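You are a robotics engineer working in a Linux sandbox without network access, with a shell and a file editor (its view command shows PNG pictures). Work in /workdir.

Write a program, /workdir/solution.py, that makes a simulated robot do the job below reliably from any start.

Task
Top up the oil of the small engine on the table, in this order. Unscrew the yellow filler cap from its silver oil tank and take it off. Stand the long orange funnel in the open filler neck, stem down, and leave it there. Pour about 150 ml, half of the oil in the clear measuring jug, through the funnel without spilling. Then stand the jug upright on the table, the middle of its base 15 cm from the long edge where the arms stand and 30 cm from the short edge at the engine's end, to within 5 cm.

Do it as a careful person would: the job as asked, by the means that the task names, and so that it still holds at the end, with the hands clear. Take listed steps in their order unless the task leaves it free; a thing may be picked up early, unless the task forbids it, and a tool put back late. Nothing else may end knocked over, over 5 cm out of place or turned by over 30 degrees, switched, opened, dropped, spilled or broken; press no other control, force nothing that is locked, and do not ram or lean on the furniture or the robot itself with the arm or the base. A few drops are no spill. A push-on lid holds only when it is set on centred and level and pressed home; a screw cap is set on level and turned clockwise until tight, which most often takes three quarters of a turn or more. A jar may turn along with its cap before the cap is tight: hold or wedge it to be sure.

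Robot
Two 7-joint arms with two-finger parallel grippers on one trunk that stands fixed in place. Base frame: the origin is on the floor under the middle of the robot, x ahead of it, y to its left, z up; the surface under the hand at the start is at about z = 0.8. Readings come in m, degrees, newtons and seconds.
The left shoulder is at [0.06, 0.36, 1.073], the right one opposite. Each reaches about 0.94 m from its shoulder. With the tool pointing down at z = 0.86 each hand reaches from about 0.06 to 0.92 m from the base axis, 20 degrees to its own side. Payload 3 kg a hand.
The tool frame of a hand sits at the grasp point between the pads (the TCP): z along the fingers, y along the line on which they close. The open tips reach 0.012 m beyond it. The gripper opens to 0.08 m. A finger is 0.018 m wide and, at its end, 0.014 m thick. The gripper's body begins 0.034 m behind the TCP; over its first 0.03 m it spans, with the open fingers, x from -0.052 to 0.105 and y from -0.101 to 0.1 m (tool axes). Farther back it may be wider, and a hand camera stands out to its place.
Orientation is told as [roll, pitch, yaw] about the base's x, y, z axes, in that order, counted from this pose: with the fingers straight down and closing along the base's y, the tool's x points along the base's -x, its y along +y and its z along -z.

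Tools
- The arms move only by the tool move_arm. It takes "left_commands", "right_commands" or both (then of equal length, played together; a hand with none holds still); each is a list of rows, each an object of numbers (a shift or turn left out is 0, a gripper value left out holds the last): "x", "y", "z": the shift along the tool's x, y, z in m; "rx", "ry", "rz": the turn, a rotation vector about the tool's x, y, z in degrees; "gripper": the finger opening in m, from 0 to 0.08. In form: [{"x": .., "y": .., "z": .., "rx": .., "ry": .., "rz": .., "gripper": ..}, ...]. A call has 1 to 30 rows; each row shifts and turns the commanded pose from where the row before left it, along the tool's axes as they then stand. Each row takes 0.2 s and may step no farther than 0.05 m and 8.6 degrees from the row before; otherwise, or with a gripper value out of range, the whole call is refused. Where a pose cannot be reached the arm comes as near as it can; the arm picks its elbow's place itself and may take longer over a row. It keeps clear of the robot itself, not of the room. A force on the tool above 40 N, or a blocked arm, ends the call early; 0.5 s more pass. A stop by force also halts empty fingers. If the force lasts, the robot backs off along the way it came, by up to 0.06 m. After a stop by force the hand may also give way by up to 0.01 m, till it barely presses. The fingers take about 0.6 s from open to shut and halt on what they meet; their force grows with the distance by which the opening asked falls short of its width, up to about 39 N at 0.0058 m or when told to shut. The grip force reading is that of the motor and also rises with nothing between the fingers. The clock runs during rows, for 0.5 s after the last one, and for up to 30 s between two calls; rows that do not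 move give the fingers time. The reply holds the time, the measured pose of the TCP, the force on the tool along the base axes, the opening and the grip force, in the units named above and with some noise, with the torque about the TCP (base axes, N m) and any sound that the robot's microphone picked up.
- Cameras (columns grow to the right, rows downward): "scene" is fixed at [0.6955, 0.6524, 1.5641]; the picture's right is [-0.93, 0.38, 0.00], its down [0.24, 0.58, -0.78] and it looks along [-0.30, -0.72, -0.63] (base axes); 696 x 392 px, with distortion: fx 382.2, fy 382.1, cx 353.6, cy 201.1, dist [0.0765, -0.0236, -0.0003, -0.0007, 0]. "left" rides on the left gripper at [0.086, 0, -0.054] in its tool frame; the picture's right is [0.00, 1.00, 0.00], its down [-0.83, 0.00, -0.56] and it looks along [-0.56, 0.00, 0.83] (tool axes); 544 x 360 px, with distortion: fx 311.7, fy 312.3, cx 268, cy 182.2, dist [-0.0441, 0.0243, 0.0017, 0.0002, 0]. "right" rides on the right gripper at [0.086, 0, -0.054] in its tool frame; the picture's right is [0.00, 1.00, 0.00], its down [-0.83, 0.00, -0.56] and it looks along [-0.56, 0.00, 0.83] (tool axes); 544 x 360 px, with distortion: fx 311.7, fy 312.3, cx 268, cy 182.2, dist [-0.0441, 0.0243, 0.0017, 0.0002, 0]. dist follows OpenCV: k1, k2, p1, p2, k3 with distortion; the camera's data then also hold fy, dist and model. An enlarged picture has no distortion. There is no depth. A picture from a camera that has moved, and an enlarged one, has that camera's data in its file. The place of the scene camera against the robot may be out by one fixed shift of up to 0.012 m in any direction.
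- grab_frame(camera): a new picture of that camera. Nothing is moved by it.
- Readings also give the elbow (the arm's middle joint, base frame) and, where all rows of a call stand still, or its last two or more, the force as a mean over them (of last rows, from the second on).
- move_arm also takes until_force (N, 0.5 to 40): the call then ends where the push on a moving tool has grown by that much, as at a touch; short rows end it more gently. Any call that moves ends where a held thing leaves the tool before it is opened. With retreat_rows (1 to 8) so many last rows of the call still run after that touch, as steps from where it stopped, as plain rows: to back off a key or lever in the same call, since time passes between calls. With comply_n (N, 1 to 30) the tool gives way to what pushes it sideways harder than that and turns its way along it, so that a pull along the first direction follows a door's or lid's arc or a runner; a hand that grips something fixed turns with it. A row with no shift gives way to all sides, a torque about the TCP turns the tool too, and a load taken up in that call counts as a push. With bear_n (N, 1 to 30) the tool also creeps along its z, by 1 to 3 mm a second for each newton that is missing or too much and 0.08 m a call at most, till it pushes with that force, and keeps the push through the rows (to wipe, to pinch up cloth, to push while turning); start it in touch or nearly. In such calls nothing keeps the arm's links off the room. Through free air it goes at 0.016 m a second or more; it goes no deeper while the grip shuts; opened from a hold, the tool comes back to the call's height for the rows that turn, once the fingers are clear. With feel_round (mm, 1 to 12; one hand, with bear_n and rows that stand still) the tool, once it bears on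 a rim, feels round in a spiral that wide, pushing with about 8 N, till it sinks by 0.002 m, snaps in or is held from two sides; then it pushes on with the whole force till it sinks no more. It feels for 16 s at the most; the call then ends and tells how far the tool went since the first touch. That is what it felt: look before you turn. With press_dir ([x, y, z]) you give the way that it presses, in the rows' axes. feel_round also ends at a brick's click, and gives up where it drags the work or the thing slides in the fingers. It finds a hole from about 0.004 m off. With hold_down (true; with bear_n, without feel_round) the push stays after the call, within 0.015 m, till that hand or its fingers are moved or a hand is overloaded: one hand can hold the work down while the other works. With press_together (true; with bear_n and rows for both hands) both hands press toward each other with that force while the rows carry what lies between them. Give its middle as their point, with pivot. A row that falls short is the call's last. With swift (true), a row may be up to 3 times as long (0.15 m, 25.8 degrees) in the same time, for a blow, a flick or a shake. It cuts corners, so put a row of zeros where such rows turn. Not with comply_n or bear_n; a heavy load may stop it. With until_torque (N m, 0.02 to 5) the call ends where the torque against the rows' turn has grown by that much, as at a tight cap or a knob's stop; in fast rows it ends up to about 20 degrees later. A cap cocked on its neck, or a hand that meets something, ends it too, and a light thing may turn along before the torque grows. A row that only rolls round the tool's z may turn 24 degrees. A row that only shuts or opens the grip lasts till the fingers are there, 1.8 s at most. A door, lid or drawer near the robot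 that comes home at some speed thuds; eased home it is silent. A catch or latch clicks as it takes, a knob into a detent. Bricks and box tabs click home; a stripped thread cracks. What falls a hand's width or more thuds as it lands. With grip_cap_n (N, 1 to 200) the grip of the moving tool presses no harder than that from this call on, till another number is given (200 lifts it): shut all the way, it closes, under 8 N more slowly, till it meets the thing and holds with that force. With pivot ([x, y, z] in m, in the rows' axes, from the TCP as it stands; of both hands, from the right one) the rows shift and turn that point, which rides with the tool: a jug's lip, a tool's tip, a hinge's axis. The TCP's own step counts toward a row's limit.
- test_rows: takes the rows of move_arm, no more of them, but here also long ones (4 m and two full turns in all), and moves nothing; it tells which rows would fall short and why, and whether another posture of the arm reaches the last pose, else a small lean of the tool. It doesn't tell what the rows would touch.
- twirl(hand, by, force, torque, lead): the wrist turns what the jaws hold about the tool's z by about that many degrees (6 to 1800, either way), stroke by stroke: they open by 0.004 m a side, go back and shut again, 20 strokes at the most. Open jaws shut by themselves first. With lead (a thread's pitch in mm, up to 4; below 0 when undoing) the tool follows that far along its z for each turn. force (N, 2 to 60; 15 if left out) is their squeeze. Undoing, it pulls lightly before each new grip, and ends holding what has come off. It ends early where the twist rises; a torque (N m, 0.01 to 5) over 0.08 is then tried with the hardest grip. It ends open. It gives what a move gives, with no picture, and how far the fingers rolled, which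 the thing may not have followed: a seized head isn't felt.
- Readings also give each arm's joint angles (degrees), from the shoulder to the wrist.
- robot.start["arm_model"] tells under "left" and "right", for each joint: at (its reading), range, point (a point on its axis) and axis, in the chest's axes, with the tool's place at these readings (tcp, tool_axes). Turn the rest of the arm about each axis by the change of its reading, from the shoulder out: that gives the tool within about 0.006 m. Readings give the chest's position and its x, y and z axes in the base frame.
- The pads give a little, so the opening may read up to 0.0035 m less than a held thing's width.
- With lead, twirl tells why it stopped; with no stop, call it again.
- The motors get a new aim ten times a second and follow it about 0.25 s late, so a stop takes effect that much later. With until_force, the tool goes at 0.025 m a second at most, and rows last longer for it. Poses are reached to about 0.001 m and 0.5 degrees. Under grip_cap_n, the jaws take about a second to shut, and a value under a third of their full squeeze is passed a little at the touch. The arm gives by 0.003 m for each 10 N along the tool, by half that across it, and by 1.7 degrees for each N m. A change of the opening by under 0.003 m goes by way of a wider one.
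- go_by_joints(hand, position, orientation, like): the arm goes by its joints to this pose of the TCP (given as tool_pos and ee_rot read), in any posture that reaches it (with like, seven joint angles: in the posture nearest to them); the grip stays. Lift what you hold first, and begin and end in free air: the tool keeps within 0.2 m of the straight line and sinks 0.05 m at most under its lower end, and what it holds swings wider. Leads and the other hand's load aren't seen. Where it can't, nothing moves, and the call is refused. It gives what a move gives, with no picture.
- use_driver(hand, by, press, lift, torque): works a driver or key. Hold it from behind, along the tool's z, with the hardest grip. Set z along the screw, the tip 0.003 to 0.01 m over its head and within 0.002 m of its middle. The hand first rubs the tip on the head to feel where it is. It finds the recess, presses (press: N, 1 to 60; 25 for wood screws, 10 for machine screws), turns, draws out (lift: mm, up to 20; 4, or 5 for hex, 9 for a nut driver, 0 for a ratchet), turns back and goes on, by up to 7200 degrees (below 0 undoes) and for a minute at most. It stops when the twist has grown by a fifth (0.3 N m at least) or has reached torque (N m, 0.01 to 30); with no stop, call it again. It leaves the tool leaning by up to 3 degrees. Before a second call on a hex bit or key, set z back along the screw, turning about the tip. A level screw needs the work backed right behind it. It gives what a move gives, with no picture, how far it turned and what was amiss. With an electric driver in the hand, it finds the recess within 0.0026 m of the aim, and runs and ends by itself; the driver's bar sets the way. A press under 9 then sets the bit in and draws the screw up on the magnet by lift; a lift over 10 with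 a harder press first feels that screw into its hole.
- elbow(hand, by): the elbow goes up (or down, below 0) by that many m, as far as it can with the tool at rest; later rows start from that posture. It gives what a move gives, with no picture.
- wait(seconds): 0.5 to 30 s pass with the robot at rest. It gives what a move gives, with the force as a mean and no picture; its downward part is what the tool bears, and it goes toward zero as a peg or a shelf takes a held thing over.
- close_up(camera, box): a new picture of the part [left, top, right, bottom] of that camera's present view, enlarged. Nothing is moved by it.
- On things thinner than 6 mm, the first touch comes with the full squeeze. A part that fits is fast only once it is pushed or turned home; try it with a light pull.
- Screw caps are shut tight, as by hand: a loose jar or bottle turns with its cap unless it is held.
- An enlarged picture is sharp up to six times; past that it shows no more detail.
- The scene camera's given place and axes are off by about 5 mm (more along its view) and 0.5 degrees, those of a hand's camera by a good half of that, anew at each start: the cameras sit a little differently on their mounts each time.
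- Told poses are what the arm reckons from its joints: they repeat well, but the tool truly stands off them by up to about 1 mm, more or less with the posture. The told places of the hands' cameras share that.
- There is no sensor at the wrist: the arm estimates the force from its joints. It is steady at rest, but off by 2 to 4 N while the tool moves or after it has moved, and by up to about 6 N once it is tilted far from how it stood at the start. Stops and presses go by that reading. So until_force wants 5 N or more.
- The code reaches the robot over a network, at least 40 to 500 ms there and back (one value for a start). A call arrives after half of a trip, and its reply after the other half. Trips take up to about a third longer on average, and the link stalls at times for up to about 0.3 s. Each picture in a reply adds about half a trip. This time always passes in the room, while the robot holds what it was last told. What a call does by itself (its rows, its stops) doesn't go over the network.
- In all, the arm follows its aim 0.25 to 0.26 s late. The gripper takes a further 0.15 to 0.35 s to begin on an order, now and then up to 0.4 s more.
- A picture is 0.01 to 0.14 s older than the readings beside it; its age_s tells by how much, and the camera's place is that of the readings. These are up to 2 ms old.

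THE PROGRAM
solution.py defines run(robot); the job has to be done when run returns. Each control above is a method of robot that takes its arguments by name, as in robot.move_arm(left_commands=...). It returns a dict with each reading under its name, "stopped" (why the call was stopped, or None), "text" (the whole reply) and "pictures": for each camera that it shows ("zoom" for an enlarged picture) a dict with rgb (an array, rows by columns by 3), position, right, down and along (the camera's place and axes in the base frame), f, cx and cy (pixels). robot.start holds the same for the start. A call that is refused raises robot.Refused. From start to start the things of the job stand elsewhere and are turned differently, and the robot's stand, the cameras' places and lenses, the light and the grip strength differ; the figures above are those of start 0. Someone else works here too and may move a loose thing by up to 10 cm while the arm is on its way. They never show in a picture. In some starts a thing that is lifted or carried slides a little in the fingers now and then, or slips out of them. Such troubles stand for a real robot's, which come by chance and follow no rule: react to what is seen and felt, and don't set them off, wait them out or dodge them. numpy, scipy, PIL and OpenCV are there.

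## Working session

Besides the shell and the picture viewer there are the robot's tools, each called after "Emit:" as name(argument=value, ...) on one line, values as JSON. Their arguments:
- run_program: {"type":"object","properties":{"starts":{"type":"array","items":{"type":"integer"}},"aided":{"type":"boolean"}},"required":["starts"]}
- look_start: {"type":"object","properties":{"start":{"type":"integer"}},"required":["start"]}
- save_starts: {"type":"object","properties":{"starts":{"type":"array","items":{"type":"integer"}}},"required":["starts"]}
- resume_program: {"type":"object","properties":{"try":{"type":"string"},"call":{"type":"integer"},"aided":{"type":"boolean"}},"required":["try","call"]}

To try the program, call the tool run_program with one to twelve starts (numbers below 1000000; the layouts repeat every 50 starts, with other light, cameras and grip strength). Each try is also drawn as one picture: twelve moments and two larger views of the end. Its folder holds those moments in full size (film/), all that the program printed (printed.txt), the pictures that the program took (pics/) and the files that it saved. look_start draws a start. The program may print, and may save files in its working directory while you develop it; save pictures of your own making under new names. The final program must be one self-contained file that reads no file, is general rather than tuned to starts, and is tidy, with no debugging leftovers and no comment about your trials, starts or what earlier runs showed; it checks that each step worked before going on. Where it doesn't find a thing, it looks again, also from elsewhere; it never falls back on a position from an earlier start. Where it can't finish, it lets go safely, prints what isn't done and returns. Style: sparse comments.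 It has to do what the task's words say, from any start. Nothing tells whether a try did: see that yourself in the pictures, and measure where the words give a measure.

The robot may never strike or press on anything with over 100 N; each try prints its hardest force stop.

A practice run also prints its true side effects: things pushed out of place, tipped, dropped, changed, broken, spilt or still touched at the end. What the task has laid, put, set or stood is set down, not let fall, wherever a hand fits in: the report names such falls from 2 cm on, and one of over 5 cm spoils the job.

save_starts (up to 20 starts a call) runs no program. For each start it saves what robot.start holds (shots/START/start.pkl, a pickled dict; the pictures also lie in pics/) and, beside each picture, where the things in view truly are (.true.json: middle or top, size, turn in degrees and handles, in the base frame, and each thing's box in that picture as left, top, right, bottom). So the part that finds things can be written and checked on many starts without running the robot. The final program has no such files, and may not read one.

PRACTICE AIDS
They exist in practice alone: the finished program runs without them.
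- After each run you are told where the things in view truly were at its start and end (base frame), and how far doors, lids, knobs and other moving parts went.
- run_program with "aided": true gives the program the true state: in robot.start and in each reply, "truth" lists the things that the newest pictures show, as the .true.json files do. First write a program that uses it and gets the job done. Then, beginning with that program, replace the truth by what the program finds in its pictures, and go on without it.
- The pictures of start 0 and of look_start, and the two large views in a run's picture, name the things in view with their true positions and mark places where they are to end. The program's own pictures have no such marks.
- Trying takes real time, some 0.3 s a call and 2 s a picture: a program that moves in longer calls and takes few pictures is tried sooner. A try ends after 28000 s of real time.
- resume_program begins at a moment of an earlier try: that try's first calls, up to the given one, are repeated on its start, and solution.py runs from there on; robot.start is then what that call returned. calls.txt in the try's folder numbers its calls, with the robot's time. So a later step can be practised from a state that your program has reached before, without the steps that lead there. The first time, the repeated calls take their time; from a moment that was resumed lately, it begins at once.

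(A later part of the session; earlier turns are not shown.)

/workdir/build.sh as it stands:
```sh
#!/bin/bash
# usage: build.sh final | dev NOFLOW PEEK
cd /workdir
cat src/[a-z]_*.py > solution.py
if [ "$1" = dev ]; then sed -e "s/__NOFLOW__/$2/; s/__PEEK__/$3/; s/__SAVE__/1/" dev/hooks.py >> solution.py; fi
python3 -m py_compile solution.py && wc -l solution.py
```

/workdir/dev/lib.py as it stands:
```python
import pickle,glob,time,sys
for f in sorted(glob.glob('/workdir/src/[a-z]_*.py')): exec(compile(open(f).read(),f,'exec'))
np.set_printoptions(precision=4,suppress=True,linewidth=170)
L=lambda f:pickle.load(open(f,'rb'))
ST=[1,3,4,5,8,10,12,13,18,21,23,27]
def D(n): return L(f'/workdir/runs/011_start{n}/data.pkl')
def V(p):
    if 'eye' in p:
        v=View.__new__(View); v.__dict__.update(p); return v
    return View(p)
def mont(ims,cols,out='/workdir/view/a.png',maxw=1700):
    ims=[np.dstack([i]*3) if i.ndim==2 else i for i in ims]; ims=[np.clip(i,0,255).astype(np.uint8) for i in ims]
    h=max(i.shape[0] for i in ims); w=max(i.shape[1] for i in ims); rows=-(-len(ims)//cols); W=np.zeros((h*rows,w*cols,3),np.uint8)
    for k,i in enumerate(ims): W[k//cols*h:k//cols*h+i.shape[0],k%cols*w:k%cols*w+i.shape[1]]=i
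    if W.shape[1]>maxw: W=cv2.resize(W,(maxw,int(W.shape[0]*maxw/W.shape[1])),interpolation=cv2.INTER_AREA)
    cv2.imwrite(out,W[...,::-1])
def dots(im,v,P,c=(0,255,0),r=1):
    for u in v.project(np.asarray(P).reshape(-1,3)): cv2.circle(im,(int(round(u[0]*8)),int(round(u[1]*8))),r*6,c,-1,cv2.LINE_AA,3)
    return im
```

```bash
cd /workdir && sed -n 300,560p src/e_job.py; cat dev/hooks.py
```

```text
            if effort == math.inf:
                break
            try:
                if self.take(arm, cap, grasp, way):
                    self.lay_cap(self.hand_over(arm) if cap.inverted else arm, places, floor)
            except Dropped:
                self.recover()
        return False

    def lay_cap(self, arm, places, floor):
        """A cap that stood on its edge is set down leaning so far that it settles flat."""
        if self.cap.on_edge:
            leaning = pose([0, 0, 0.024], turn(Y, 35) @ TOOL_DOWN) @ arm.held
            places = [T @ pose(R=turn(UP, yaw)) @ leaning for T in places[:15] for yaw in (0, 180)]
        any(self.swing_over(arm, T) for T in places[:15])
        self.set_down(arm, places, floor)

    def hand_over(self, giver):
        """Turns the cap over: the other hand takes it from its far side. Gives the arm that then holds it."""
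        taker = giver.other
        meetings = [pose([0.45, 0, TABLE + 0.36], axes(-giver.side * Y, turn(Y, roll) @ UP)) for roll in range(0, 360, 45)]
        if giver.go([min(meetings, key=lambda T: giver.effort([T]))]):
            taker.open(Cap.opening)
            holds = [giver.aim @ pose([0, 0, 0.014], turn(UP, roll) @ turn(X, 180)) for roll in (90, -90)]
            way = min(([backed(T, 0.2), backed(T, 0.12)] for T in holds), key=taker.effort)
            if taker.go(way):
                if (taker.line(backed(way[1], -0.08), step=0.02) and taker.line(backed(way[1], -0.12), until_force=8)
                        and taker.shut_on(self.cap, inv(Cap.flat_grasps[0]))):
                    giver, taker = taker, giver
                taker.open(Cap.opening)
                taker.line(backed(taker.aim, 0.15), step=0.02)
                taker.park()
        return giver

    def unscrew(self):
        """Tells whether the hand has lifted the cap off."""
        arm, risen = self.right, 0.0

        def hold(yaw, rise=0.0):
            return pose(self.neck + (0.0155 + risen + rise) * UP, turn(UP, yaw) @ turn(Y, -15) @ TOOL_DOWN)

        arm.open(Cap.opening)
        if not arm.go([backed(hold(0), Cap.stand_off), hold(-30), hold(30)], AT_ENGINE):
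            return False
        T, share = CAP.fit([arm.view()], pose(self.neck), (0.01, 0.01, 1e-4), (0.05, 0.05))
        if share > 0.7:
            self.neck = at_height(T[:3, 3], CAP_SEAT)
        if arm.line(backed(hold(-30), 0.04), step=0.02) and arm.line(hold(-30), until_force=8):
            for _ in range(16):
                if not arm.shut_on(self.cap, inv(hold(0)) @ pose(self.neck + risen * UP)):
                    break
                across = arm.aim[:3, 1]
                self.neck = self.neck + across * (across @ (arm.pose() - arm.aim)[:3, 3])
                arm.line(hold(30))
                level = arm.pose()[2, 3]
                arm.line(hold(30, 0.004))
                if arm.pose()[2, 3] > level + 0.002 and arm.line(hold(30, 0.04), step=0.01, until_force=12):
                    return True
                arm.line(hold(30))
                arm.open(Cap.opening)
                risen = min(0.004, risen + 0.0007)
                arm.line(hold(-30))
        arm.open(Cap.opening)
        arm.line(backed(arm.aim, Cap.stand_off))
        return False

    # The funnel.

    def stand_funnel(self):
        for _ in range(7):
            if self.funnel.pose is None and self.funnel_stands():
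                self.left.park()
                return
            try:
                self.fetch(self.funnel, [[]])
                self.right.shift(0.1 * UP)
                if not self.insert():
                    self.put_back(self.right)
            except Dropped:
                self.recover()
        raise Failed('the funnel does not stand in the neck')

    def see_funnel(self, T, posts, slack, lean, anchor):
        """Its pose near T as the left camera sees it from the posts, or None."""
        posts = sorted(posts, key=lambda post: gap(self.left.aim, post[0])[0])
        views = [self.watch(post, apply(T, [0, 0, 0.115]), 0.3) for post in posts]
        if not all(views):
            return None
        T, share = FUNNEL.fit(views, T, (slack, slack, 0.02), (lean, lean), anchor, NECK_TOP + 0.005)
        return T if share > 0.55 else None

    def seated_funnel(self, known=None):
        """Its pose if it stands in the neck, or None. Where its lean is known, one view will do."""
        depth = NECK_TOP - FUNNEL_SEAT
        if known is None:
            T = self.see_funnel(pose(at_height(self.neck, FUNNEL_SEAT)), self.posts, 0.002, 8, depth)
        else:
            T = self.see_funnel(known, self.posts[:1], 0.002, 1.5, depth)
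        seated = T is not None and apart(apply(T, [0, 0, depth]), self.neck) < 0.008 and T[2, 3] < FUNNEL_SEAT + 0.012
        return T if seated else None

    def funnel_stands(self):
        self.funnel.is_at(self.seated_funnel(self.funnel.pose))
        return self.funnel.pose is not None

    def insert(self):
        """Tells whether it has let go of the funnel in the neck."""
        arm = self.right

        def upright(heading, z, aside=(0, 0, 0)):
            R = axes(az(heading), -UP)
            R = turn_onto(R @ arm.held[:3, 2], UP) @ R
            return pose(at_height(self.neck + aside, z) - R @ arm.held[:3, 3], R)

        def way(heading):
            return [upright(heading, NECK_TOP + 0.08, -0.1 * X), upright(heading, NECK_TOP + 0.04),
                    upright(heading, FUNNEL_SEAT)]

        heading = min((55, 45, 65, 35), key=lambda h: arm.effort(way(h), AT_ENGINE) + abs(h - 55) / 20)
        if not arm.go(way(heading), AT_ENGINE):
            return False
        for _ in range(4):
            arm.line(upright(heading, NECK_TOP + 0.04), step=0.02)
            seen = self.see_funnel(arm.pose() @ arm.held, self.posts, 0.01, 8, 0.13)
            if seen is None:
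                break
            arm.held = inv(arm.aim) @ seen
            arm.line(upright(heading, NECK_TOP + 0.015), step=0.015)
            if arm.line(upright(heading, FUNNEL_SEAT + 0.015), step=0.005, until_force=8):
                arm.line(upright(heading, FUNNEL_SEAT - 0.025), step=0.002, until_force=7)
            if self.seated_funnel() is not None:
                arm.open(0.07)
                self.funnel.is_at(None)
                clear = backed(arm.aim, 0.09)
                arm.line(clear, step=0.015)
                arm.line(moved(clear, [-0.08, 0, 0.13]))
                return True
        arm.line(*way(heading)[1::-1], step=0.02)
        return False

    # The jug.

    def pouring(self, heading, tilt, aside=(0, 0, 0)):
        """The jug's pose with its lip over the funnel; the less it tilts, the higher it has to be."""
        z = FUNNEL_SEAT + FUNNEL.length + 0.034 + 0.0022 * max(0, 60 - tilt)
        return tilted_jug(at_height(self.neck, z) + 0.01 * az(heading) + aside, heading, tilt)

    def pouring_way(self, heading, rest):
        """From upright beside the engine to its rest over the funnel, and on to the steepest tilt."""
        return [tilted_jug(self.neck + [-0.33, 0.1, 0.14], heading, 0), self.pouring(heading, rest - 6, 0.15 * az(135)),
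                self.pouring(heading, rest), self.pouring(heading, 76)]

    def pour_oil(self):
        arm, near = self.right, (*ON_TABLE, 'jug')
        styles = [(heading, rest) for rest in (48, 54) for heading in (45, 55, 35)]
        styles = [style for style in styles
                  if arm.effort([T @ Jug.grasps[0] for T in self.pouring_way(*style)], near) < HARD][:3]
        if not styles:
            raise Failed('the jug cannot be brought over the funnel')
        for _ in range(4):
            if self.funnel.pose is None:
                self.stand_funnel()
            self.goal_floor = Floor(self.look_down(self.goal).view(), self.jug)
            try:
                self.fetch(self.jug, [self.pouring_way(*style) for style in styles])
                self.pour(*min(styles, key=lambda style: arm.strain_on(map(arm.carrying, self.pouring_way(*style)), near)))
                if self.poured > WANTED - 15:
                    return
                self.put_back(arm)
            except Dropped:
                self.recover()
        raise Failed(f'only {self.poured:.0f} ml have been poured')

    def pour(self, heading, rest):
        """Takes the jug over the funnel, pours if all is well there, and brings it back upright."""
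        arm, reached = self.right, []
        for T, step, angle in zip(self.pouring_way(heading, rest), (0.025, 0.015, 0.015), (5, 2.5, 2.5)):
            if not arm.line(arm.carrying(T), step=step, angle=angle):
                break
            reached.append(T)
            if not self.jug.follow():
                break
        else:
            self.dose(heading, rest)
        self.left.park()
        for T in reached[1::-1]:
            self.jug.follow()
            arm.line(arm.carrying(T), step=0.02, angle=4)

    def gauge(self):
        tube = self.neck + SIGHT_GLASS
        view = self.watch(self.posts[0], tube, 0.1)
        return view and read_gauge(view, tube)

    def dose(self, heading, rest):
        """Pours in portions; the sight glass tells what each one gave."""
        arm, onset = self.right, ONSET

        def pulse(tilt):
            ramp = np.linspace(rest, tilt, 8)
            return np.r_[ramp[1:], np.full(14, tilt), ramp[-2::-1]]

        if not self.poured:
            self.level_before = self.gauge()
        for share in (0.65, 1, 1, 1):
            held = arm.held
            if self.poured > WANTED - 8 or not (self.funnel_stands() and self.jug.follow()):
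                return
            onset = onset if arm.held is held else ONSET
            target = self.poured + share * (WANTED - self.poured)
            tilts = pulse(min(np.arange(55, 76, 0.1), key=lambda t: abs(outflow(pulse(t), onset, self.poured) - target)))
            lean = at_height(apply(self.funnel.pose, [0, 0, FUNNEL.length]) - self.neck, 0)
            arm.line(*(arm.carrying(self.pouring(heading, t, lean * min(1, (t - rest) / (60 - rest)))) for t in tilts))
            arm.call('wait', seconds=1.5)
            level = self.gauge()
            if level and self.level_before:
                gained = (level - self.level_before) * ML_PER_M
                onset = min(onset + np.arange(-6, 6, 0.1), key=lambda o: abs(outflow(tilts, o, self.poured) - gained))
            self.poured = outflow(tilts, onset, self.poured)

    def stand_jug(self):
        places = self.places(self.jug, self.goal_floor, self.goal, 0.016, (45, 25, 65, 0, 90, -25, 115, -50))[:48]
        for _ in range(4):
            try:
                if not self.right.thing:
                    self.fetch(self.jug, [[moved(T, 0.1 * UP), T] for T in places[:8]])
                self.set_down(self.right, places, self.goal_floor)
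            except Dropped:
                self.recover()
            self.look_at(self.jug)
            if apart(self.jug.pose[:3, 3], self.goal) < 0.034:
                return
        raise Failed('the jug does not stand on its place')

    def withdraw(self):
        for arm in (self.left, self.right):
            try:
                if arm.thing:
                    self.put_back(arm)
            except Dropped:
                self.recover()
            arm.park()


def run(robot):
    job = Job(robot)
    steps = [('finding the engine', job.survey), ('taking the cap off', job.take_cap_off),
             ('standing the funnel in the neck', job.stand_funnel), ('pouring the oil', job.pour_oil),
             ('standing the jug on its place', job.stand_jug)]
    for i, (_, step) in enumerate(steps):
        try:
            step()
        except (Failed, robot.Refused) as why:
            print(f"Not done ({why}): {', '.join(name for name, _ in steps[i:])}.")
            break
    job.withdraw()


# ---- dev hooks
import pickle
np.set_printoptions(precision=4,suppress=True,linewidth=200)
NOFLOW=__NOFLOW__
TR={}; LOG=[]
def _truth(o):
    t=o.get('truth')
    if t is None: return {}
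    return {x['name']:x for x in (t['things'] if isinstance(t,dict) else t)}
class Spy:
    def __init__(s,r): s._r=r; s.start=r.start; s.Refused=r.Refused; s.t=0; s.n=0; s.st=dict(r.start); s.tag=''; s.job=None
    def __getattr__(s,name):
        f=getattr(s._r,name)
        def g(**k):
            s.n+=1
            try: o=f(**k)
            except s._r.Refused as e:
                print('  REFUSED',s.n,name,str(e)[:150]); raise
            s.t=o.get('time',s.t); s.st.update(o); tr=_truth(o); TR.update(tr)
            if o.get('stopped') and not ('until_force' in k and 'force on the tool chan' in o['stopped']): print('  stop',s.n,round(s.t,1),s.tag,name,o['stopped'][:160])
            if 'sound' in o.get('text','').lower() or 'heard' in o.get('text','').lower(): print('  snd',s.n,[l for l in o['text'].split('\n') if 'sound' in l.lower() or 'heard' in l.lower()])
            e=dict(n=s.n,name=name,tag=s.tag,args=k,truth=tr,st={a:b for a,b in s.st.items() if a not in('pictures','arm_model','truth','text')},text=o.get('text'))
            if name in('grab_frame','close_up'): e['pic']=list(o['pictures'].values())[0]
            if s.job: e['held']=s.job.right.held; e['neck']=s.job.neck; e['aim']=s.job.right.aim
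            LOG.append(e)
            return o
        return g
SPY=None
def _wrap(cls,name,show=None):
    f=getattr(cls,name)
    def g(self,*a,**k):
        old=SPY.tag; SPY.tag=name; n0=SPY.n
        if isinstance(self,Job): SPY.job=self
        try: r=f(self,*a,**k)
        finally: SPY.tag=old
        if show: print(f'{n0}-{SPY.n} t={SPY.t:.0f} {name}',show(self,r,*a))
        return r
    setattr(cls,name,g)
def _p(T): return None if T is None else (T[:3,3].round(4),round(azimuth(T[:3,0] if T[2,2]>0.9 else T[:3,2])))
_wrap(Job,'survey')
_wrap(Job,'unscrew',lambda j,r:r)
_wrap(Job,'take',lambda j,r,arm,th,*a:(r,arm.name,th.name,arm.width))
_wrap(Job,'set_down')
_wrap(Job,'move_aside')
_sf=Job.see_funnel
def _s(self,T,*a):
    old=SPY.tag; SPY.tag='see_funnel'; r=_sf(self,T,*a); SPY.tag=old
    if r is None or gap(r,T)[0]>0.008 or gap(r,T)[1]>3: print('  see_funnel',SPY.n,old,r is not None and (((r[:3,3]-T[:3,3])*1000).round().tolist(),round(math.degrees(math.acos(min(1,r[2,2]))),1)))
    return r
Job.see_funnel=_s
_wrap(Job,'insert',lambda j,r:r)
for _n in('gauge','look_at','seated_cap','take_post','dose','stand_jug','pour_oil','take_cap_off','stand_funnel'): _wrap(Job,_n)
_fo=Scale.follow
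def _f(self):
    s0=self.slide; r=_fo(self)
    if not r or self.slide is not s0: print('  slide',SPY.n,SPY.tag,r,self.slide)
    return r
Scale.follow=_f
_gr=Jug.gripped
def _g(self,arm):
    r=_gr(self,arm); print('  scale',round(self.scale.middle,1)); return r
Jug.gripped=_g
_ga=Job.gauge
def _gg(self):
    r=_ga(self)
    if not NOFLOW: print('  gauge',SPY.n,round(SPY.t),r,round(self.poured,1))
    return r
Job.gauge=_gg
if NOFLOW:
    def _dose(self,heading,rest):
        print('gauge',heading,rest,self.gauge(),self.funnel_stands(),self.jug.follow()); self.right.call('wait',seconds=5); self.right.view(); self.poured=150
    Job.dose=_dose
_line=Arm.line
def _l(self,*way,**k):
    r=_line(self,*way,**k)
    if not r and 'until_force' not in k: print('  short',SPY.n,SPY.tag,self.name,np.round(gap(self.pose(),way[-1]),3),self.read('joint angles'))
    if self.thing and PEEK and 'until_force' not in k and SPY.tag!='unscrew': self.view()
    return r
Arm.line=_l
PEEK=__PEEK__
_run=run
def run(robot):
    global SPY
    SPY=Spy(robot)
    try: _run(SPY)
    finally:
        print('end',SPY.n,SPY.t,'poured',SPY.job.poured)
        if __SAVE__: pickle.dump(LOG,open('log.pkl','wb'))
```

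```bash
cd /workdir && ./build.sh dev 1 0 && time python3 dev/smoke.py 0 1 3 12 2>&1 | tail -20
```

```text
1571 solution.py
   plan funnel [0.479  0.03   0.8055] -152 0.4
   plan jug [ 0.3847 -0.2217  0.8   ] -100 inf
   set left jug [ 0.3847 -0.2217  0.8   ] -45
   plan jug [ 0.3847 -0.2217  0.8   ] -45 1.4
   set right jug [ 0.325 -0.3    0.8  ] 0
1 [ 0.7   -0.32   1.012] moves 34 10.2
   set right cap [0.72 0.02 0.8 ] -45
   plan funnel [0.579  0.18   0.8055] -152 inf
   set left funnel [0.5097 0.1079 0.8055] 28
   plan funnel [0.5097 0.1079 0.8055] -152 1.1
   plan jug [ 0.4977 -0.0209  0.8   ] 145 1.0
   set right jug [ 0.425 -0.15   0.8  ] 45
3 [ 0.8   -0.17   1.012] moves 31 8.2
   set right cap [0.59 0.12 0.8 ] -45
   plan funnel [0.479  0.28   0.8055] -152 inf
   set left funnel [0.4242 0.1963 0.8055] 28
   plan funnel [0.4242 0.1963 0.8055] -152 0.3
   plan jug [0.318 0.059 0.8  ] -15 3.7
   set right jug [ 0.325 -0.046  0.8  ] 0
12 [ 0.7   -0.07   1.012] moves 32 8.2
real	0m32.309s
user	0m31.862s
sys	0m0.231s
```

Emit:
run_program(starts=[100,111,114,116,118,126,200,205,209,213,221,228], aided=true)

```text
start 100: the program ran to its end; ended at 258 s after 141 calls; force stops 0; side effects: none; picture: runs/035_start100/film.png
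truly, at the start (base frame, m): engine oil sump middle [0.66, -0.17, 0.94], turned -90.0 degrees; long funnel middle [0.584, 0.243, 0.824], turned 118.0 degrees; oil filler neck top [0.7, -0.17, 0.947], turned -90.0 degrees; measuring jug middle [0.332, 0.111, 0.872], turned 122.0 degrees; table front strip top [0.305, 0.35, 0.8], turned -90.0 degrees; throttle lever middle [0.798, -0.247, 1.127], turned to -0.0 degrees (shut 0.0, open 40.0); sooty spark plug middle [0.799, -0.17, 1.15], turned -90.0 degrees; air filter latch middle [0.787, -0.378, 1.131], turned to 0.0 degrees (shut 0.0, open 90.0); oil filler cap middle [0.7, -0.17, 1.021], turned -90.0 degrees; air filter lid middle [0.831, -0.338, 1.118], turned to -0.0 degrees (shut 0.0, open 105.0); choke lever middle [0.798, -0.266, 1.047], turned to -0.0 degrees (shut 0.0, open 40.0)
truly, at the end (base frame, m): engine oil sump middle [0.66, -0.17, 0.94], turned -90.0 degrees; long funnel middle [0.696, -0.165, 1.075], turned 129.0 degrees; oil filler neck top [0.7, -0.17, 0.947], turned -90.0 degrees; measuring jug middle [0.345, -0.151, 0.872], turned 0.0 degrees; table front strip top [0.305, 0.35, 0.8], turned -90.0 degrees
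truly, parts that move: throttle lever turns from 0 (shut) to 40 (open) degrees: -0 at the start, -0 to -0 on the way, -0 at the end; air filter latch turns from 0 (shut) to 90 (open) degrees: 0 at the start, 0 to 0 on the way, 0 at the end; air filter lid turns from 0 (shut) to 105 (open) degrees: -0 at the start, -0 to -0 on the way, -0 at the end; choke lever turns from 0 (shut) to 40 (open) degrees: -0 at the start, -0 to -0 on the way, -0 at the end; oil drain valve turns from 0 (shut) to 90 (open) degrees: 0 at the start, 0 to 0 on the way, 0 at the end; release button slides from 0 (shut) to 4 (open) mm: -0 at the start, -0 to -0 on the way, -0 at the end; flywheel turns from 0 (shut) to 360 (open) degrees: 0 at the start, 0 to 0 on the way, 0 at the end; battery master switch turns from 0 (shut) to 90 (open) degrees: 0 at the start, 0 to 0 on the way, 0 at the end
19-64 t=106 unscrew True
74-81 t=138 take (True, 'right', 'funnel', 0.0287)
82-97 t=167 insert True
  scale 91.2
105-114 t=195 take (True, 'right', 'jug', 0.0029)
  slide 118 pour_oil True [-0.4  0.  -0.8]
gauge 45 48 0.8930000000000007 True True
end 141 257.9 poured 150

start 111: the program ran to its end; ended at 264 s after 138 calls; force stops 0; side effects: none; picture: runs/035_start111/film.png
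truly, at the start (base frame, m): engine oil sump middle [0.71, -0.27, 0.94], turned -90.0 degrees; long funnel middle [0.634, 0.143, 0.824], turned 118.0 degrees; oil filler neck top [0.75, -0.27, 0.947], turned -90.0 degrees; measuring jug middle [0.312, -0.038, 0.872], turned 94.0 degrees; table front strip top [0.355, 0.25, 0.8], turned -90.0 degrees
truly, at the end (base frame, m): engine oil sump middle [0.71, -0.27, 0.94], turned -90.0 degrees; long funnel middle [0.748, -0.265, 1.075], turned 115.0 degrees; oil filler neck top [0.75, -0.27, 0.947], turned -90.0 degrees; measuring jug middle [0.397, -0.249, 0.872], turned 0.0 degrees; table front strip top [0.355, 0.25, 0.8], turned -90.0 degrees
truly, parts that move: throttle lever turns from 0 (shut) to 40 (open) degrees: -0 at the start, -0 to -0 on the way, -0 at the end; air filter lid turns from 0 (shut) to 105 (open) degrees: -0 at the start, -0 to -0 on the way, -0 at the end; choke lever turns from 0 (shut) to 40 (open) degrees: -0 at the start, -0 to -0 on the way, -0 at the end; oil drain valve turns from 0 (shut) to 90 (open) degrees: 0 at the start, 0 to 0 on the way, 0 at the end; flywheel turns from 0 (shut) to 360 (open) degrees: 0 at the start, 0 to 0 on the way, 0 at the end; battery master switch turns from 0 (shut) to 90 (open) degrees: 0 at the start, 0 to 0 on the way, 0 at the end; release button slides from 0 (shut) to 4 (open) mm: -0 at the start, -0 to -0 on the way, -0 at the end; crank button slides from 0 (shut) to 4 (open) mm: -0 at the start, -0 to -0 on the way, -0 at the end
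20-59 t=103 unscrew True
69-76 t=139 take (True, 'right', 'funnel', 0.0285)
  see_funnel 83 insert ([-3.0, 2.0, 9.0], 1.3)
77-92 t=171 insert True
  scale 94.8
101-110 t=202 take (True, 'right', 'jug', 0.0027)
gauge 45 48 0.8928000000000006 True True
end 138 264.1 poured 150

start 114: the program ran to its end; ended at 299 s after 139 calls; force stops 0; side effects: none; picture: runs/035_start114/film.png
truly, at the start (base frame, m): engine oil sump middle [0.66, -0.22, 0.94], turned -90.0 degrees; long funnel middle [0.584, 0.193, 0.824], turned 118.0 degrees; oil filler neck top [0.7, -0.22, 0.947], turned -90.0 degrees; measuring jug middle [0.29, 0.031, 0.872], turned 122.0 degrees; table front strip top [0.305, 0.3, 0.8], turned -90.0 degrees; air filter latch middle [0.787, -0.428, 1.131], turned to 0.0 degrees (shut 0.0, open 90.0); throttle lever middle [0.798, -0.297, 1.127], turned to -0.0 degrees (shut 0.0, open 40.0); oil filler cap middle [0.7, -0.22, 1.021], turned -90.0 degrees; sooty spark plug middle [0.799, -0.22, 1.15], turned -90.0 degrees; air filter lid middle [0.831, -0.388, 1.118], turned to -0.0 degrees (shut 0.0, open 105.0); choke lever middle [0.798, -0.316, 1.047], turned to -0.0 degrees (shut 0.0, open 40.0)
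truly, at the end (base frame, m): engine oil sump middle [0.66, -0.22, 0.94], turned -90.0 degrees; long funnel middle [0.697, -0.215, 1.075], turned 122.0 degrees; oil filler neck top [0.7, -0.22, 0.947], turned -90.0 degrees; measuring jug middle [0.352, -0.186, 0.872], turned 25.0 degrees; table front strip top [0.305, 0.3, 0.8], turned -90.0 degrees
truly, parts that move: air filter latch turns from 0 (shut) to 90 (open) degrees: 0 at the start, 0 to 0 on the way, 0 at the end; throttle lever turns from 0 (shut) to 40 (open) degrees: -0 at the start, -0 to -0 on the way, -0 at the end; air filter lid turns from 0 (shut) to 105 (open) degrees: -0 at the start, -0 to -0 on the way, -0 at the end; choke lever turns from 0 (shut) to 40 (open) degrees: -0 at the start, -0 to -0 on the way, -0 at the end; oil drain valve turns from 0 (shut) to 90 (open) degrees: 0 at the start, 0 to 0 on the way, 0 at the end; release button slides from 0 (shut) to 4 (open) mm: -0 at the start, -0 to -0 on the way, -0 at the end; flywheel turns from 0 (shut) to 360 (open) degrees: 0 at the start, 0 to 0 on the way, 0 at the end; battery master switch turns from 0 (shut) to 90 (open) degrees: 0 at the start, 0 to 0 on the way, 0 at the end
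21-60 t=120 unscrew True
70-77 t=158 take (True, 'right', 'funnel', 0.0297)
78-94 t=193 insert True
  scale 95.8
103-112 t=228 take (True, 'right', 'jug', 0.0027)
gauge 55 48 0.8899000000000006 True True
end 139 299.2 poured 150

start 116: the program ran to its end; ended at 318 s after 158 calls; force stops 0; side effects: none; picture: runs/035_start116/film.png
truly, at the start (base frame, m): engine oil sump middle [0.66, -0.27, 0.94], turned -90.0 degrees; long funnel middle [0.584, 0.143, 0.824], turned 118.0 degrees; oil filler neck top [0.7, -0.27, 0.947], turned -90.0 degrees; measuring jug middle [0.297, -0.105, 0.872], turned 144.0 degrees; table front strip top [0.305, 0.25, 0.8], turned -90.0 degrees; air filter latch middle [0.787, -0.478, 1.131], turned to 0.0 degrees (shut 0.0, open 90.0); throttle lever middle [0.798, -0.347, 1.127], turned to -0.0 degrees (shut 0.0, open 40.0); oil filler cap middle [0.7, -0.27, 1.021], turned -90.0 degrees; sooty spark plug middle [0.799, -0.27, 1.15], turned -90.0 degrees; air filter lid middle [0.831, -0.438, 1.118], turned to -0.0 degrees (shut 0.0, open 105.0); choke lever middle [0.798, -0.366, 1.047], turned to -0.0 degrees (shut 0.0, open 40.0); release button middle [0.652, -0.505, 0.928], slid to -0.0 (shut 0.0, open 0.004); oil drain valve middle [0.608, -0.316, 0.894], turned to 0.0 degrees (shut 0.0, open 90.0)
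truly, at the end (base frame, m): engine oil sump middle [0.66, -0.27, 0.94], turned -90.0 degrees; long funnel middle [0.697, -0.264, 1.075], turned 124.0 degrees; oil filler neck top [0.7, -0.27, 0.947], turned -90.0 degrees; measuring jug middle [0.343, -0.23, 0.872], turned 25.0 degrees; table front strip top [0.305, 0.25, 0.8], turned -90.0 degrees
truly, parts that move: air filter latch turns from 0 (shut) to 90 (open) degrees: 0 at the start, 0 to 0 on the way, 0 at the end; throttle lever turns from 0 (shut) to 40 (open) degrees: -0 at the start, -0 to -0 on the way, -0 at the end; air filter lid turns from 0 (shut) to 105 (open) degrees: -0 at the start, -0 to -0 on the way, -0 at the end; choke lever turns from 0 (shut) to 40 (open) degrees: -0 at the start, -0 to -0 on the way, -0 at the end; release button slides from 0 (shut) to 4 (open) mm: -0 at the start, -0 to -0 on the way, -0 at the end; oil drain valve turns from 0 (shut) to 90 (open) degrees: 0 at the start, 0 to 0 on the way, 0 at the end; flywheel turns from 0 (shut) to 360 (open) degrees: 0 at the start, 0 to 0 on the way, 0 at the end; battery master switch turns from 0 (shut) to 90 (open) degrees: 0 at the start, 0 to 0 on the way, 0 at the end
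20-59 t=107 unscrew True
70-77 t=147 take (True, 'right', 'funnel', 0.0288)
78-93 t=180 insert True
  scale 94.7
  slide 111 take False [ 0.4 13.6 -0.4]
  slide 112 set_down False [ 0.4 13.6 -0.4]
  slide 114 set_down False [ 0.4 13.6 -0.4]
102-118 t=229 take (False, 'right', 'jug', 0.0027)
  scale 94.7
120-129 t=247 take (True, 'right', 'jug', 0.0027)
gauge 35 48 0.8963000000000008 True True
end 158 318.2 poured 150

start 118: the program ran to its end; ended at 239 s after 139 calls; force stops 0; side effects: none; picture: runs/035_start118/film.png
truly, at the start (base frame, m): engine oil sump middle [0.71, -0.32, 0.94], turned -90.0 degrees; long funnel middle [0.634, 0.092, 0.824], turned 118.0 degrees; oil filler neck top [0.75, -0.32, 0.947], turned -90.0 degrees; measuring jug middle [0.399, 0.102, 0.872], turned 72.0 degrees; table front strip top [0.355, 0.2, 0.8], turned -90.0 degrees; oil filler cap middle [0.75, -0.32, 1.021], turned -90.0 degrees; sooty spark plug middle [0.849, -0.32, 1.15], turned -90.0 degrees; throttle lever middle [0.848, -0.397, 1.127], turned to -0.0 degrees (shut 0.0, open 40.0); air filter latch middle [0.837, -0.528, 1.131], turned to 0.0 degrees (shut 0.0, open 90.0); oil drain valve middle [0.658, -0.366, 0.894], turned to 0.0 degrees (shut 0.0, open 90.0)
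truly, at the end (base frame, m): engine oil sump middle [0.71, -0.32, 0.94], turned -90.0 degrees; long funnel middle [0.746, -0.316, 1.075], turned 123.0 degrees; oil filler neck top [0.75, -0.32, 0.947], turned -90.0 degrees; measuring jug middle [0.397, -0.293, 0.872], turned -24.0 degrees; table front strip top [0.355, 0.2, 0.8], turned -90.0 degrees
truly, parts that move: throttle lever turns from 0 (shut) to 40 (open) degrees: -0 at the start, -0 to -0 on the way, -0 at the end; air filter latch turns from 0 (shut) to 90 (open) degrees: 0 at the start, 0 to 0 on the way, 0 at the end; oil drain valve turns from 0 (shut) to 90 (open) degrees: 0 at the start, 0 to 0 on the way, 0 at the end; air filter lid turns from 0 (shut) to 105 (open) degrees: -0 at the start, -0 to -0 on the way, -0 at the end; choke lever turns from 0 (shut) to 40 (open) degrees: -0 at the start, -0 to -0 on the way, -0 at the end; flywheel turns from 0 (shut) to 360 (open) degrees: 0 at the start, 0 to 0 on the way, 0 at the end; battery master switch turns from 0 (shut) to 90 (open) degrees: 0 at the start, 0 to 0 on the way, 0 at the end; release button slides from 0 (shut) to 4 (open) mm: -0 at the start, -0 to -0 on the way, -0 at the end
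20-59 t=90 unscrew True
69-76 t=122 take (True, 'right', 'funnel', 0.0293)
77-92 t=152 insert True
  scale 89.3
101-110 t=178 take (True, 'right', 'jug', 0.0028)
gauge 55 48 0.8930000000000007 True True
end 139 238.8 poured 150

start 126: the program ran to its end; ended at 336 s after 154 calls; force stops 0; side effects: none; picture: runs/035_start126/film.png
truly, at the start (base frame, m): engine oil sump middle [0.66, -0.17, 0.94], turned -90.0 degrees; long funnel middle [0.584, 0.243, 0.824], turned 118.0 degrees; oil filler neck top [0.7, -0.17, 0.947], turned -90.0 degrees; measuring jug middle [0.312, 0.067, 0.872], turned -101.0 degrees; table front strip top [0.305, 0.35, 0.8], turned -90.0 degrees; air filter latch middle [0.787, -0.378, 1.131], turned to 0.0 degrees (shut 0.0, open 90.0); throttle lever middle [0.798, -0.247, 1.127], turned to -0.0 degrees (shut 0.0, open 40.0); sooty spark plug middle [0.799, -0.17, 1.15], turned -90.0 degrees; air filter lid middle [0.831, -0.338, 1.118], turned to -0.0 degrees (shut 0.0, open 105.0); oil filler cap middle [0.7, -0.17, 1.021], turned -90.0 degrees; choke lever middle [0.798, -0.266, 1.047], turned to -0.0 degrees (shut 0.0, open 40.0); release button middle [0.652, -0.405, 0.928], slid to -0.0 (shut 0.0, open 0.004)
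truly, at the end (base frame, m): engine oil sump middle [0.66, -0.17, 0.94], turned -90.0 degrees; long funnel middle [0.698, -0.164, 1.075], turned 119.0 degrees; oil filler neck top [0.7, -0.17, 0.947], turned -90.0 degrees; measuring jug middle [0.347, -0.139, 0.872], turned 20.0 degrees
truly, parts that move: air filter latch turns from 0 (shut) to 90 (open) degrees: 0 at the start, 0 to 0 on the way, 0 at the end; throttle lever turns from 0 (shut) to 40 (open) degrees: -0 at the start, -0 to -0 on the way, -0 at the end; air filter lid turns from 0 (shut) to 105 (open) degrees: -0 at the start, -0 to -0 on the way, -0 at the end; choke lever turns from 0 (shut) to 40 (open) degrees: -0 at the start, -0 to -0 on the way, -0 at the end; release button slides from 0 (shut) to 4 (open) mm: -0 at the start, -0 to -0 on the way, -0 at the end; oil drain valve turns from 0 (shut) to 90 (open) degrees: 0 at the start, 0 to 0 on the way, 0 at the end; flywheel turns from 0 (shut) to 360 (open) degrees: 0 at the start, 0 to 0 on the way, 0 at the end; battery master switch turns from 0 (shut) to 90 (open) degrees: 0 at the start, 0 to 0 on the way, 0 at the end
19-58 t=112 unscrew True
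68-75 t=152 take (True, 'right', 'funnel', 0.0293)
76-91 t=185 insert True
  scale 90.5
100-109 t=225 take (True, 'right', 'jug', 0.0041)
  slide 112 set_down True [-2.6  0.4 -0.8]
  scale 90.3
  slide 127 take True [-0.8  4.   1.2]
118-127 t=264 take (True, 'right', 'jug', 0.0041)
gauge 45 48 0.8938000000000007 True True
  slide 143 pour_oil True [-3.4  3.8 -0.8]
end 154 335.7 poured 150

start 200: the program ran to its end; ended at 248 s after 141 calls; force stops 0; side effects: none; picture: runs/035_start200/film.png
truly, at the start (base frame, m): engine oil sump middle [0.66, -0.17, 0.94], turned -90.0 degrees; long funnel middle [0.584, 0.243, 0.824], turned 118.0 degrees; oil filler neck top [0.7, -0.17, 0.947], turned -90.0 degrees; measuring jug middle [0.332, 0.111, 0.872], turned 122.0 degrees; throttle lever middle [0.798, -0.247, 1.127], turned to -0.0 degrees (shut 0.0, open 40.0); sooty spark plug middle [0.799, -0.17, 1.15], turned -90.0 degrees; oil filler cap middle [0.7, -0.17, 1.021], turned -90.0 degrees; air filter lid middle [0.831, -0.338, 1.118], turned to -0.0 degrees (shut 0.0, open 105.0); choke lever middle [0.798, -0.266, 1.047], turned to -0.0 degrees (shut 0.0, open 40.0); oil drain valve middle [0.608, -0.216, 0.894], turned to 0.0 degrees (shut 0.0, open 90.0); release button middle [0.652, -0.405, 0.928], slid to -0.0 (shut 0.0, open 0.004); used oil filter middle [0.705, -0.275, 0.896], turned -90.0 degrees; battery master switch middle [0.649, -0.351, 0.865], turned to 0.0 degrees (shut 0.0, open 90.0); crank button middle [0.653, -0.41, 0.864], slid to -0.0 (shut 0.0, open 0.004); short tape strip middle [0.537, 0.34, 0.868], turned -93.0 degrees; kinked tape strip middle [0.612, 0.338, 0.867], turned -93.0 degrees
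truly, at the end (base frame, m): engine oil sump middle [0.66, -0.17, 0.94], turned -90.0 degrees; long funnel middle [0.696, -0.164, 1.074], turned 123.0 degrees; oil filler neck top [0.7, -0.17, 0.947], turned -90.0 degrees; measuring jug middle [0.347, -0.133, 0.872], turned 25.0 degrees
truly, parts that move: throttle lever turns from 0 (shut) to 40 (open) degrees: -0 at the start, -0 to -0 on the way, -0 at the end; air filter lid turns from 0 (shut) to 105 (open) degrees: -0 at the start, -0 to -0 on the way, -0 at the end; choke lever turns from 0 (shut) to 40 (open) degrees: -0 at the start, -0 to -0 on the way, -0 at the end; oil drain valve turns from 0 (shut) to 90 (open) degrees: 0 at the start, 0 to 0 on the way, 0 at the end; release button slides from 0 (shut) to 4 (open) mm: -0 at the start, -0 to -0 on the way, -0 at the end; battery master switch turns from 0 (shut) to 90 (open) degrees: 0 at the start, 0 to 0 on the way, 0 at the end; crank button slides from 0 (shut) to 4 (open) mm: -0 at the start, -0 to -0 on the way, -0 at the end; air filter latch turns from 0 (shut) to 90 (open) degrees: 0 at the start, 0 to 0 on the way, 0 at the end
19-64 t=103 unscrew True
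74-81 t=135 take (True, 'right', 'funnel', 0.029)
82-97 t=162 insert True
  scale 90.5
105-114 t=189 take (True, 'right', 'jug', 0.0029)
gauge 45 48 0.8948000000000007 True True
end 141 248.0 poured 150

start 205: the program ran to its end; ended at 325 s after 148 calls; force stops 0; side effects: none; picture: runs/035_start205/film.png
truly, at the start (base frame, m): engine oil sump middle [0.66, -0.32, 0.94], turned -90.0 degrees; long funnel middle [0.584, 0.093, 0.824], turned 118.0 degrees; oil filler neck top [0.7, -0.32, 0.947], turned -90.0 degrees; measuring jug middle [0.401, -0.218, 0.872], turned -139.0 degrees; table front strip top [0.305, 0.2, 0.8], turned -90.0 degrees; oil filler cap middle [0.7, -0.32, 1.021], turned -90.0 degrees
truly, at the end (base frame, m): engine oil sump middle [0.66, -0.32, 0.94], turned -90.0 degrees; long funnel middle [0.697, -0.315, 1.075], turned 124.0 degrees; oil filler neck top [0.7, -0.32, 0.947], turned -90.0 degrees; measuring jug middle [0.355, -0.29, 0.872], turned 0.0 degrees; table front strip top [0.305, 0.2, 0.8], turned -90.0 degrees
truly, parts that move: throttle lever turns from 0 (shut) to 40 (open) degrees: -0 at the start, -0 to -0 on the way, -0 at the end; choke lever turns from 0 (shut) to 40 (open) degrees: -0 at the start, -0 to -0 on the way, -0 at the end; air filter latch turns from 0 (shut) to 90 (open) degrees: 0 at the start, 0 to 0 on the way, 0 at the end; air filter lid turns from 0 (shut) to 105 (open) degrees: -0 at the start, -0 to -0 on the way, -0 at the end; release button slides from 0 (shut) to 4 (open) mm: -0 at the start, -0 to -0 on the way, -0 at the end; oil drain valve turns from 0 (shut) to 90 (open) degrees: 0 at the start, 0 to 0 on the way, 0 at the end; battery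 master switch turns from 0 (shut) to 90 (open) degrees: 0 at the start, 0 to 0 on the way, 0 at the end; crank button slides from 0 (shut) to 4 (open) mm: -0 at the start, -0 to -0 on the way, -0 at the end
22-61 t=125 unscrew True
  stop 63 130.6 set_down move_arm stopped in row 8 (right hand): the held thing left the tool; the commanded pose is now the measured one
  snd 63 ['heard: thud']
The cap slipped out of the hand.
Not done: standing the fallen cap the right way up.
77-84 t=170 take (True, 'right', 'funnel', 0.0301)
85-100 t=208 insert True
  scale 88.7
  slide 118 take True [0.  4.2 0.4]
109-118 t=245 take (True, 'right', 'jug', 0.0029)
gauge 45 48 0.8869000000000005 True True
end 148 325.1 poured 150

start 209: the program ran to its end; ended at 277 s after 143 calls; force stops 0; side effects: none; picture: runs/035_start209/film.png
truly, at the start (base frame, m): engine oil sump middle [0.71, -0.22, 0.94], turned -90.0 degrees; long funnel middle [0.634, 0.193, 0.824], turned 118.0 degrees; oil filler neck top [0.75, -0.22, 0.947], turned -90.0 degrees; measuring jug middle [0.409, -0.019, 0.872], turned 156.0 degrees; table front strip top [0.355, 0.3, 0.8], turned -90.0 degrees; air filter latch middle [0.838, -0.428, 1.131], turned to 0.0 degrees (shut 0.0, open 90.0); throttle lever middle [0.848, -0.297, 1.127], turned to -0.0 degrees (shut 0.0, open 40.0); air filter lid middle [0.881, -0.388, 1.118], turned to -0.0 degrees (shut 0.0, open 105.0); oil filler cap middle [0.75, -0.22, 1.021], turned -90.0 degrees; release button middle [0.703, -0.455, 0.928], slid to -0.0 (shut 0.0, open 0.004); sooty spark plug middle [0.849, -0.22, 1.15], turned -90.0 degrees; choke lever middle [0.848, -0.315, 1.047], turned to -0.0 degrees (shut 0.0, open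 40.0); oil drain valve middle [0.658, -0.266, 0.894], turned to 0.0 degrees (shut 0.0, open 90.0); battery master switch middle [0.699, -0.401, 0.865], turned to 0.0 degrees (shut 0.0, open 90.0); crank button middle [0.703, -0.46, 0.864], slid to -0.0 (shut 0.0, open 0.004)
truly, at the end (base frame, m): engine oil sump middle [0.71, -0.22, 0.94], turned -90.0 degrees; long funnel middle [0.746, -0.215, 1.075], turned 121.0 degrees; oil filler neck top [0.75, -0.22, 0.947], turned -90.0 degrees; measuring jug middle [0.394, -0.188, 0.872], turned 25.0 degrees; table front strip top [0.355, 0.3, 0.8], turned -90.0 degrees
truly, parts that move: air filter latch turns from 0 (shut) to 90 (open) degrees: 0 at the start, 0 to 0 on the way, 0 at the end; throttle lever turns from 0 (shut) to 40 (open) degrees: -0 at the start, -0 to -0 on the way, -0 at the end; air filter lid turns from 0 (shut) to 105 (open) degrees: -0 at the start, -0 to -0 on the way, -0 at the end; release button slides from 0 (shut) to 4 (open) mm: -0 at the start, -0 to -0 on the way, -0 at the end; choke lever turns from 0 (shut) to 40 (open) degrees: -0 at the start, -0 to -0 on the way, -0 at the end; oil drain valve turns from 0 (shut) to 90 (open) degrees: 0 at the start, 0 to 0 on the way, 0 at the end; battery master switch turns from 0 (shut) to 90 (open) degrees: 0 at the start, 0 to 0 on the way, 0 at the end; crank button slides from 0 (shut) to 4 (open) mm: -0 at the start, -0 to -0 on the way, -0 at the end
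20-65 t=115 unscrew True
76-83 t=150 take (True, 'right', 'funnel', 0.0288)
84-99 t=183 insert True
  scale 92.9
107-116 t=212 take (True, 'right', 'jug', 0.0028)
gauge 55 48 0.8909000000000006 True True
end 143 276.9 poured 150

start 213: the program ran to its end; ended at 254 s after 136 calls; force stops 0; side effects: none; picture: runs/035_start213/film.png
truly, at the start (base frame, m): engine oil sump middle [0.66, -0.17, 0.94], turned -90.0 degrees; long funnel middle [0.584, 0.243, 0.824], turned 118.0 degrees; oil filler neck top [0.7, -0.17, 0.947], turned -90.0 degrees; measuring jug middle [0.319, 0.226, 0.872], turned 26.0 degrees; table front strip top [0.305, 0.35, 0.8], turned -90.0 degrees; air filter latch middle [0.787, -0.378, 1.131], turned to 0.0 degrees (shut 0.0, open 90.0); throttle lever middle [0.798, -0.247, 1.127], turned to -0.0 degrees (shut 0.0, open 40.0); sooty spark plug middle [0.799, -0.17, 1.15], turned -90.0 degrees; air filter lid middle [0.831, -0.338, 1.118], turned to -0.0 degrees (shut 0.0, open 105.0); oil filler cap middle [0.7, -0.17, 1.021], turned -90.0 degrees; choke lever middle [0.798, -0.266, 1.047], turned to -0.0 degrees (shut 0.0, open 40.0); release button middle [0.652, -0.405, 0.928], slid to -0.0 (shut 0.0, open 0.004); oil drain valve middle [0.608, -0.216, 0.894], turned to 0.0 degrees (shut 0.0, open 90.0); used oil filter middle [0.705, -0.275, 0.896], turned -90.0 degrees; battery master switch middle [0.649, -0.351, 0.865], turned to 0.0 degrees (shut 0.0, open 90.0)
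truly, at the end (base frame, m): engine oil sump middle [0.66, -0.17, 0.94], turned -90.0 degrees; long funnel middle [0.697, -0.165, 1.075], turned 117.0 degrees; oil filler neck top [0.7, -0.17, 0.947], turned -90.0 degrees; measuring jug middle [0.346, -0.155, 0.872], turned 0.0 degrees; table front strip top [0.305, 0.35, 0.8], turned -90.0 degrees
truly, parts that move: air filter latch turns from 0 (shut) to 90 (open) degrees: 0 at the start, 0 to 0 on the way, 0 at the end; throttle lever turns from 0 (shut) to 40 (open) degrees: -0 at the start, -0 to -0 on the way, -0 at the end; air filter lid turns from 0 (shut) to 105 (open) degrees: -0 at the start, -0 to -0 on the way, -0 at the end; choke lever turns from 0 (shut) to 40 (open) degrees: -0 at the start, -0 to -0 on the way, -0 at the end; release button slides from 0 (shut) to 4 (open) mm: -0 at the start, -0 to -0 on the way, -0 at the end; oil drain valve turns from 0 (shut) to 90 (open) degrees: 0 at the start, 0 to 0 on the way, 0 at the end; battery master switch turns from 0 (shut) to 90 (open) degrees: 0 at the start, 0 to 0 on the way, 0 at the end; flywheel turns from 0 (shut) to 360 (open) degrees: 0 at the start, 0 to 0 on the way, 0 at the end
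19-58 t=98 unscrew True
68-75 t=134 take (True, 'right', 'funnel', 0.0288)
  see_funnel 82 insert ([5.0, -3.0, 7.0], 1.2)
76-91 t=164 insert True
  scale 94.6
99-108 t=192 take (True, 'right', 'jug', 0.0029)
gauge 55 48 0.8899000000000006 True True
end 136 254.2 poured 150

start 221: the program ran to its end; ended at 257 s after 141 calls; force stops 0; side effects: none; picture: runs/035_start221/film.png
truly, at the start (base frame, m): engine oil sump middle [0.71, -0.22, 0.94], turned -90.0 degrees; long funnel middle [0.634, 0.192, 0.824], turned 118.0 degrees; oil filler neck top [0.75, -0.22, 0.947], turned -90.0 degrees; measuring jug middle [0.375, 0.131, 0.872], turned -158.0 degrees; table front strip top [0.355, 0.3, 0.8], turned -90.0 degrees; oil filler cap middle [0.75, -0.22, 1.021], turned -90.0 degrees; sooty spark plug middle [0.849, -0.22, 1.15], turned -90.0 degrees; throttle lever middle [0.848, -0.297, 1.127], turned to -0.0 degrees (shut 0.0, open 40.0); oil drain valve middle [0.658, -0.266, 0.894], turned to 0.0 degrees (shut 0.0, open 90.0); air filter latch middle [0.837, -0.428, 1.131], turned to 0.0 degrees (shut 0.0, open 90.0)
truly, at the end (base frame, m): engine oil sump middle [0.71, -0.22, 0.94], turned -90.0 degrees; long funnel middle [0.746, -0.215, 1.075], turned 124.0 degrees; oil filler neck top [0.75, -0.22, 0.947], turned -90.0 degrees; measuring jug middle [0.396, -0.176, 0.872], turned 45.0 degrees; table front strip top [0.355, 0.3, 0.8], turned -90.0 degrees
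truly, parts that move: throttle lever turns from 0 (shut) to 40 (open) degrees: -0 at the start, -0 to -0 on the way, -0 at the end; oil drain valve turns from 0 (shut) to 90 (open) degrees: 0 at the start, 0 to 0 on the way, 0 at the end; air filter latch turns from 0 (shut) to 90 (open) degrees: 0 at the start, 0 to 0 on the way, 0 at the end; air filter lid turns from 0 (shut) to 105 (open) degrees: -0 at the start, -0 to -0 on the way, -0 at the end; choke lever turns from 0 (shut) to 40 (open) degrees: -0 at the start, -0 to -0 on the way, -0 at the end; flywheel turns from 0 (shut) to 360 (open) degrees: 0 at the start, 0 to 0 on the way, 0 at the end; battery master switch turns from 0 (shut) to 90 (open) degrees: 0 at the start, 0 to 0 on the way, 0 at the end; release button slides from 0 (shut) to 4 (open) mm: -0 at the start, -0 to -0 on the way, -0 at the end
22-61 t=97 unscrew True
71-78 t=132 take (True, 'right', 'funnel', 0.029)
79-95 t=163 insert True
  scale 90.8
104-113 t=193 take (True, 'right', 'jug', 0.0032)
gauge 55 48 0.8924000000000006 True True
end 141 256.8 poured 150

start 228: the program ran to its end; ended at 244 s after 140 calls; force stops 0; side effects: none; picture: runs/035_start228/film.png
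truly, at the start (base frame, m): engine oil sump middle [0.66, -0.27, 0.94], turned -90.0 degrees; long funnel middle [0.584, 0.143, 0.824], turned 118.0 degrees; oil filler neck top [0.7, -0.27, 0.947], turned -90.0 degrees; measuring jug middle [0.314, -0.095, 0.872], turned 148.0 degrees; table front strip top [0.305, 0.25, 0.8], turned -90.0 degrees; oil filler cap middle [0.7, -0.27, 1.021], turned -90.0 degrees; air filter latch middle [0.788, -0.478, 1.131], turned to 0.0 degrees (shut 0.0, open 90.0); throttle lever middle [0.798, -0.347, 1.127], turned to -0.0 degrees (shut 0.0, open 40.0); sooty spark plug middle [0.799, -0.27, 1.15], turned -90.0 degrees; oil drain valve middle [0.608, -0.316, 0.894], turned to 0.0 degrees (shut 0.0, open 90.0); release button middle [0.653, -0.505, 0.928], slid to -0.0 (shut 0.0, open 0.004); choke lever middle [0.798, -0.365, 1.047], turned to -0.0 degrees (shut 0.0, open 40.0); air filter lid middle [0.831, -0.438, 1.118], turned to -0.0 degrees (shut 0.0, open 105.0)
truly, at the end (base frame, m): engine oil sump middle [0.66, -0.27, 0.94], turned -90.0 degrees; long funnel middle [0.697, -0.265, 1.075], turned 124.0 degrees; oil filler neck top [0.7, -0.27, 0.947], turned -90.0 degrees; measuring jug middle [0.35, -0.235, 0.872], turned 25.0 degrees; table front strip top [0.305, 0.25, 0.8], turned -90.0 degrees
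truly, parts that move: air filter latch turns from 0 (shut) to 90 (open) degrees: 0 at the start, 0 to 0 on the way, 0 at the end; throttle lever turns from 0 (shut) to 40 (open) degrees: -0 at the start, -0 to -0 on the way, -0 at the end; oil drain valve turns from 0 (shut) to 90 (open) degrees: 0 at the start, 0 to 0 on the way, 0 at the end; release button slides from 0 (shut) to 4 (open) mm: -0 at the start, -0 to -0 on the way, -0 at the end; choke lever turns from 0 (shut) to 40 (open) degrees: -0 at the start, -0 to -0 on the way, -0 at the end; air filter lid turns from 0 (shut) to 105 (open) degrees: -0 at the start, -0 to -0 on the way, -0 at the end; flywheel turns from 0 (shut) to 360 (open) degrees: 0 at the start, 0 to 0 on the way, 0 at the end; battery master switch turns from 0 (shut) to 90 (open) degrees: 0 at the start, 0 to 0 on the way, 0 at the end
20-59 t=93 unscrew True
70-77 t=127 take (True, 'right', 'funnel', 0.03)
78-93 t=154 insert True
  scale 92.2
102-111 t=181 take (True, 'right', 'jug', 0.003)
gauge 35 48 0.8917000000000006 True True
end 140 243.4 poured 150
```

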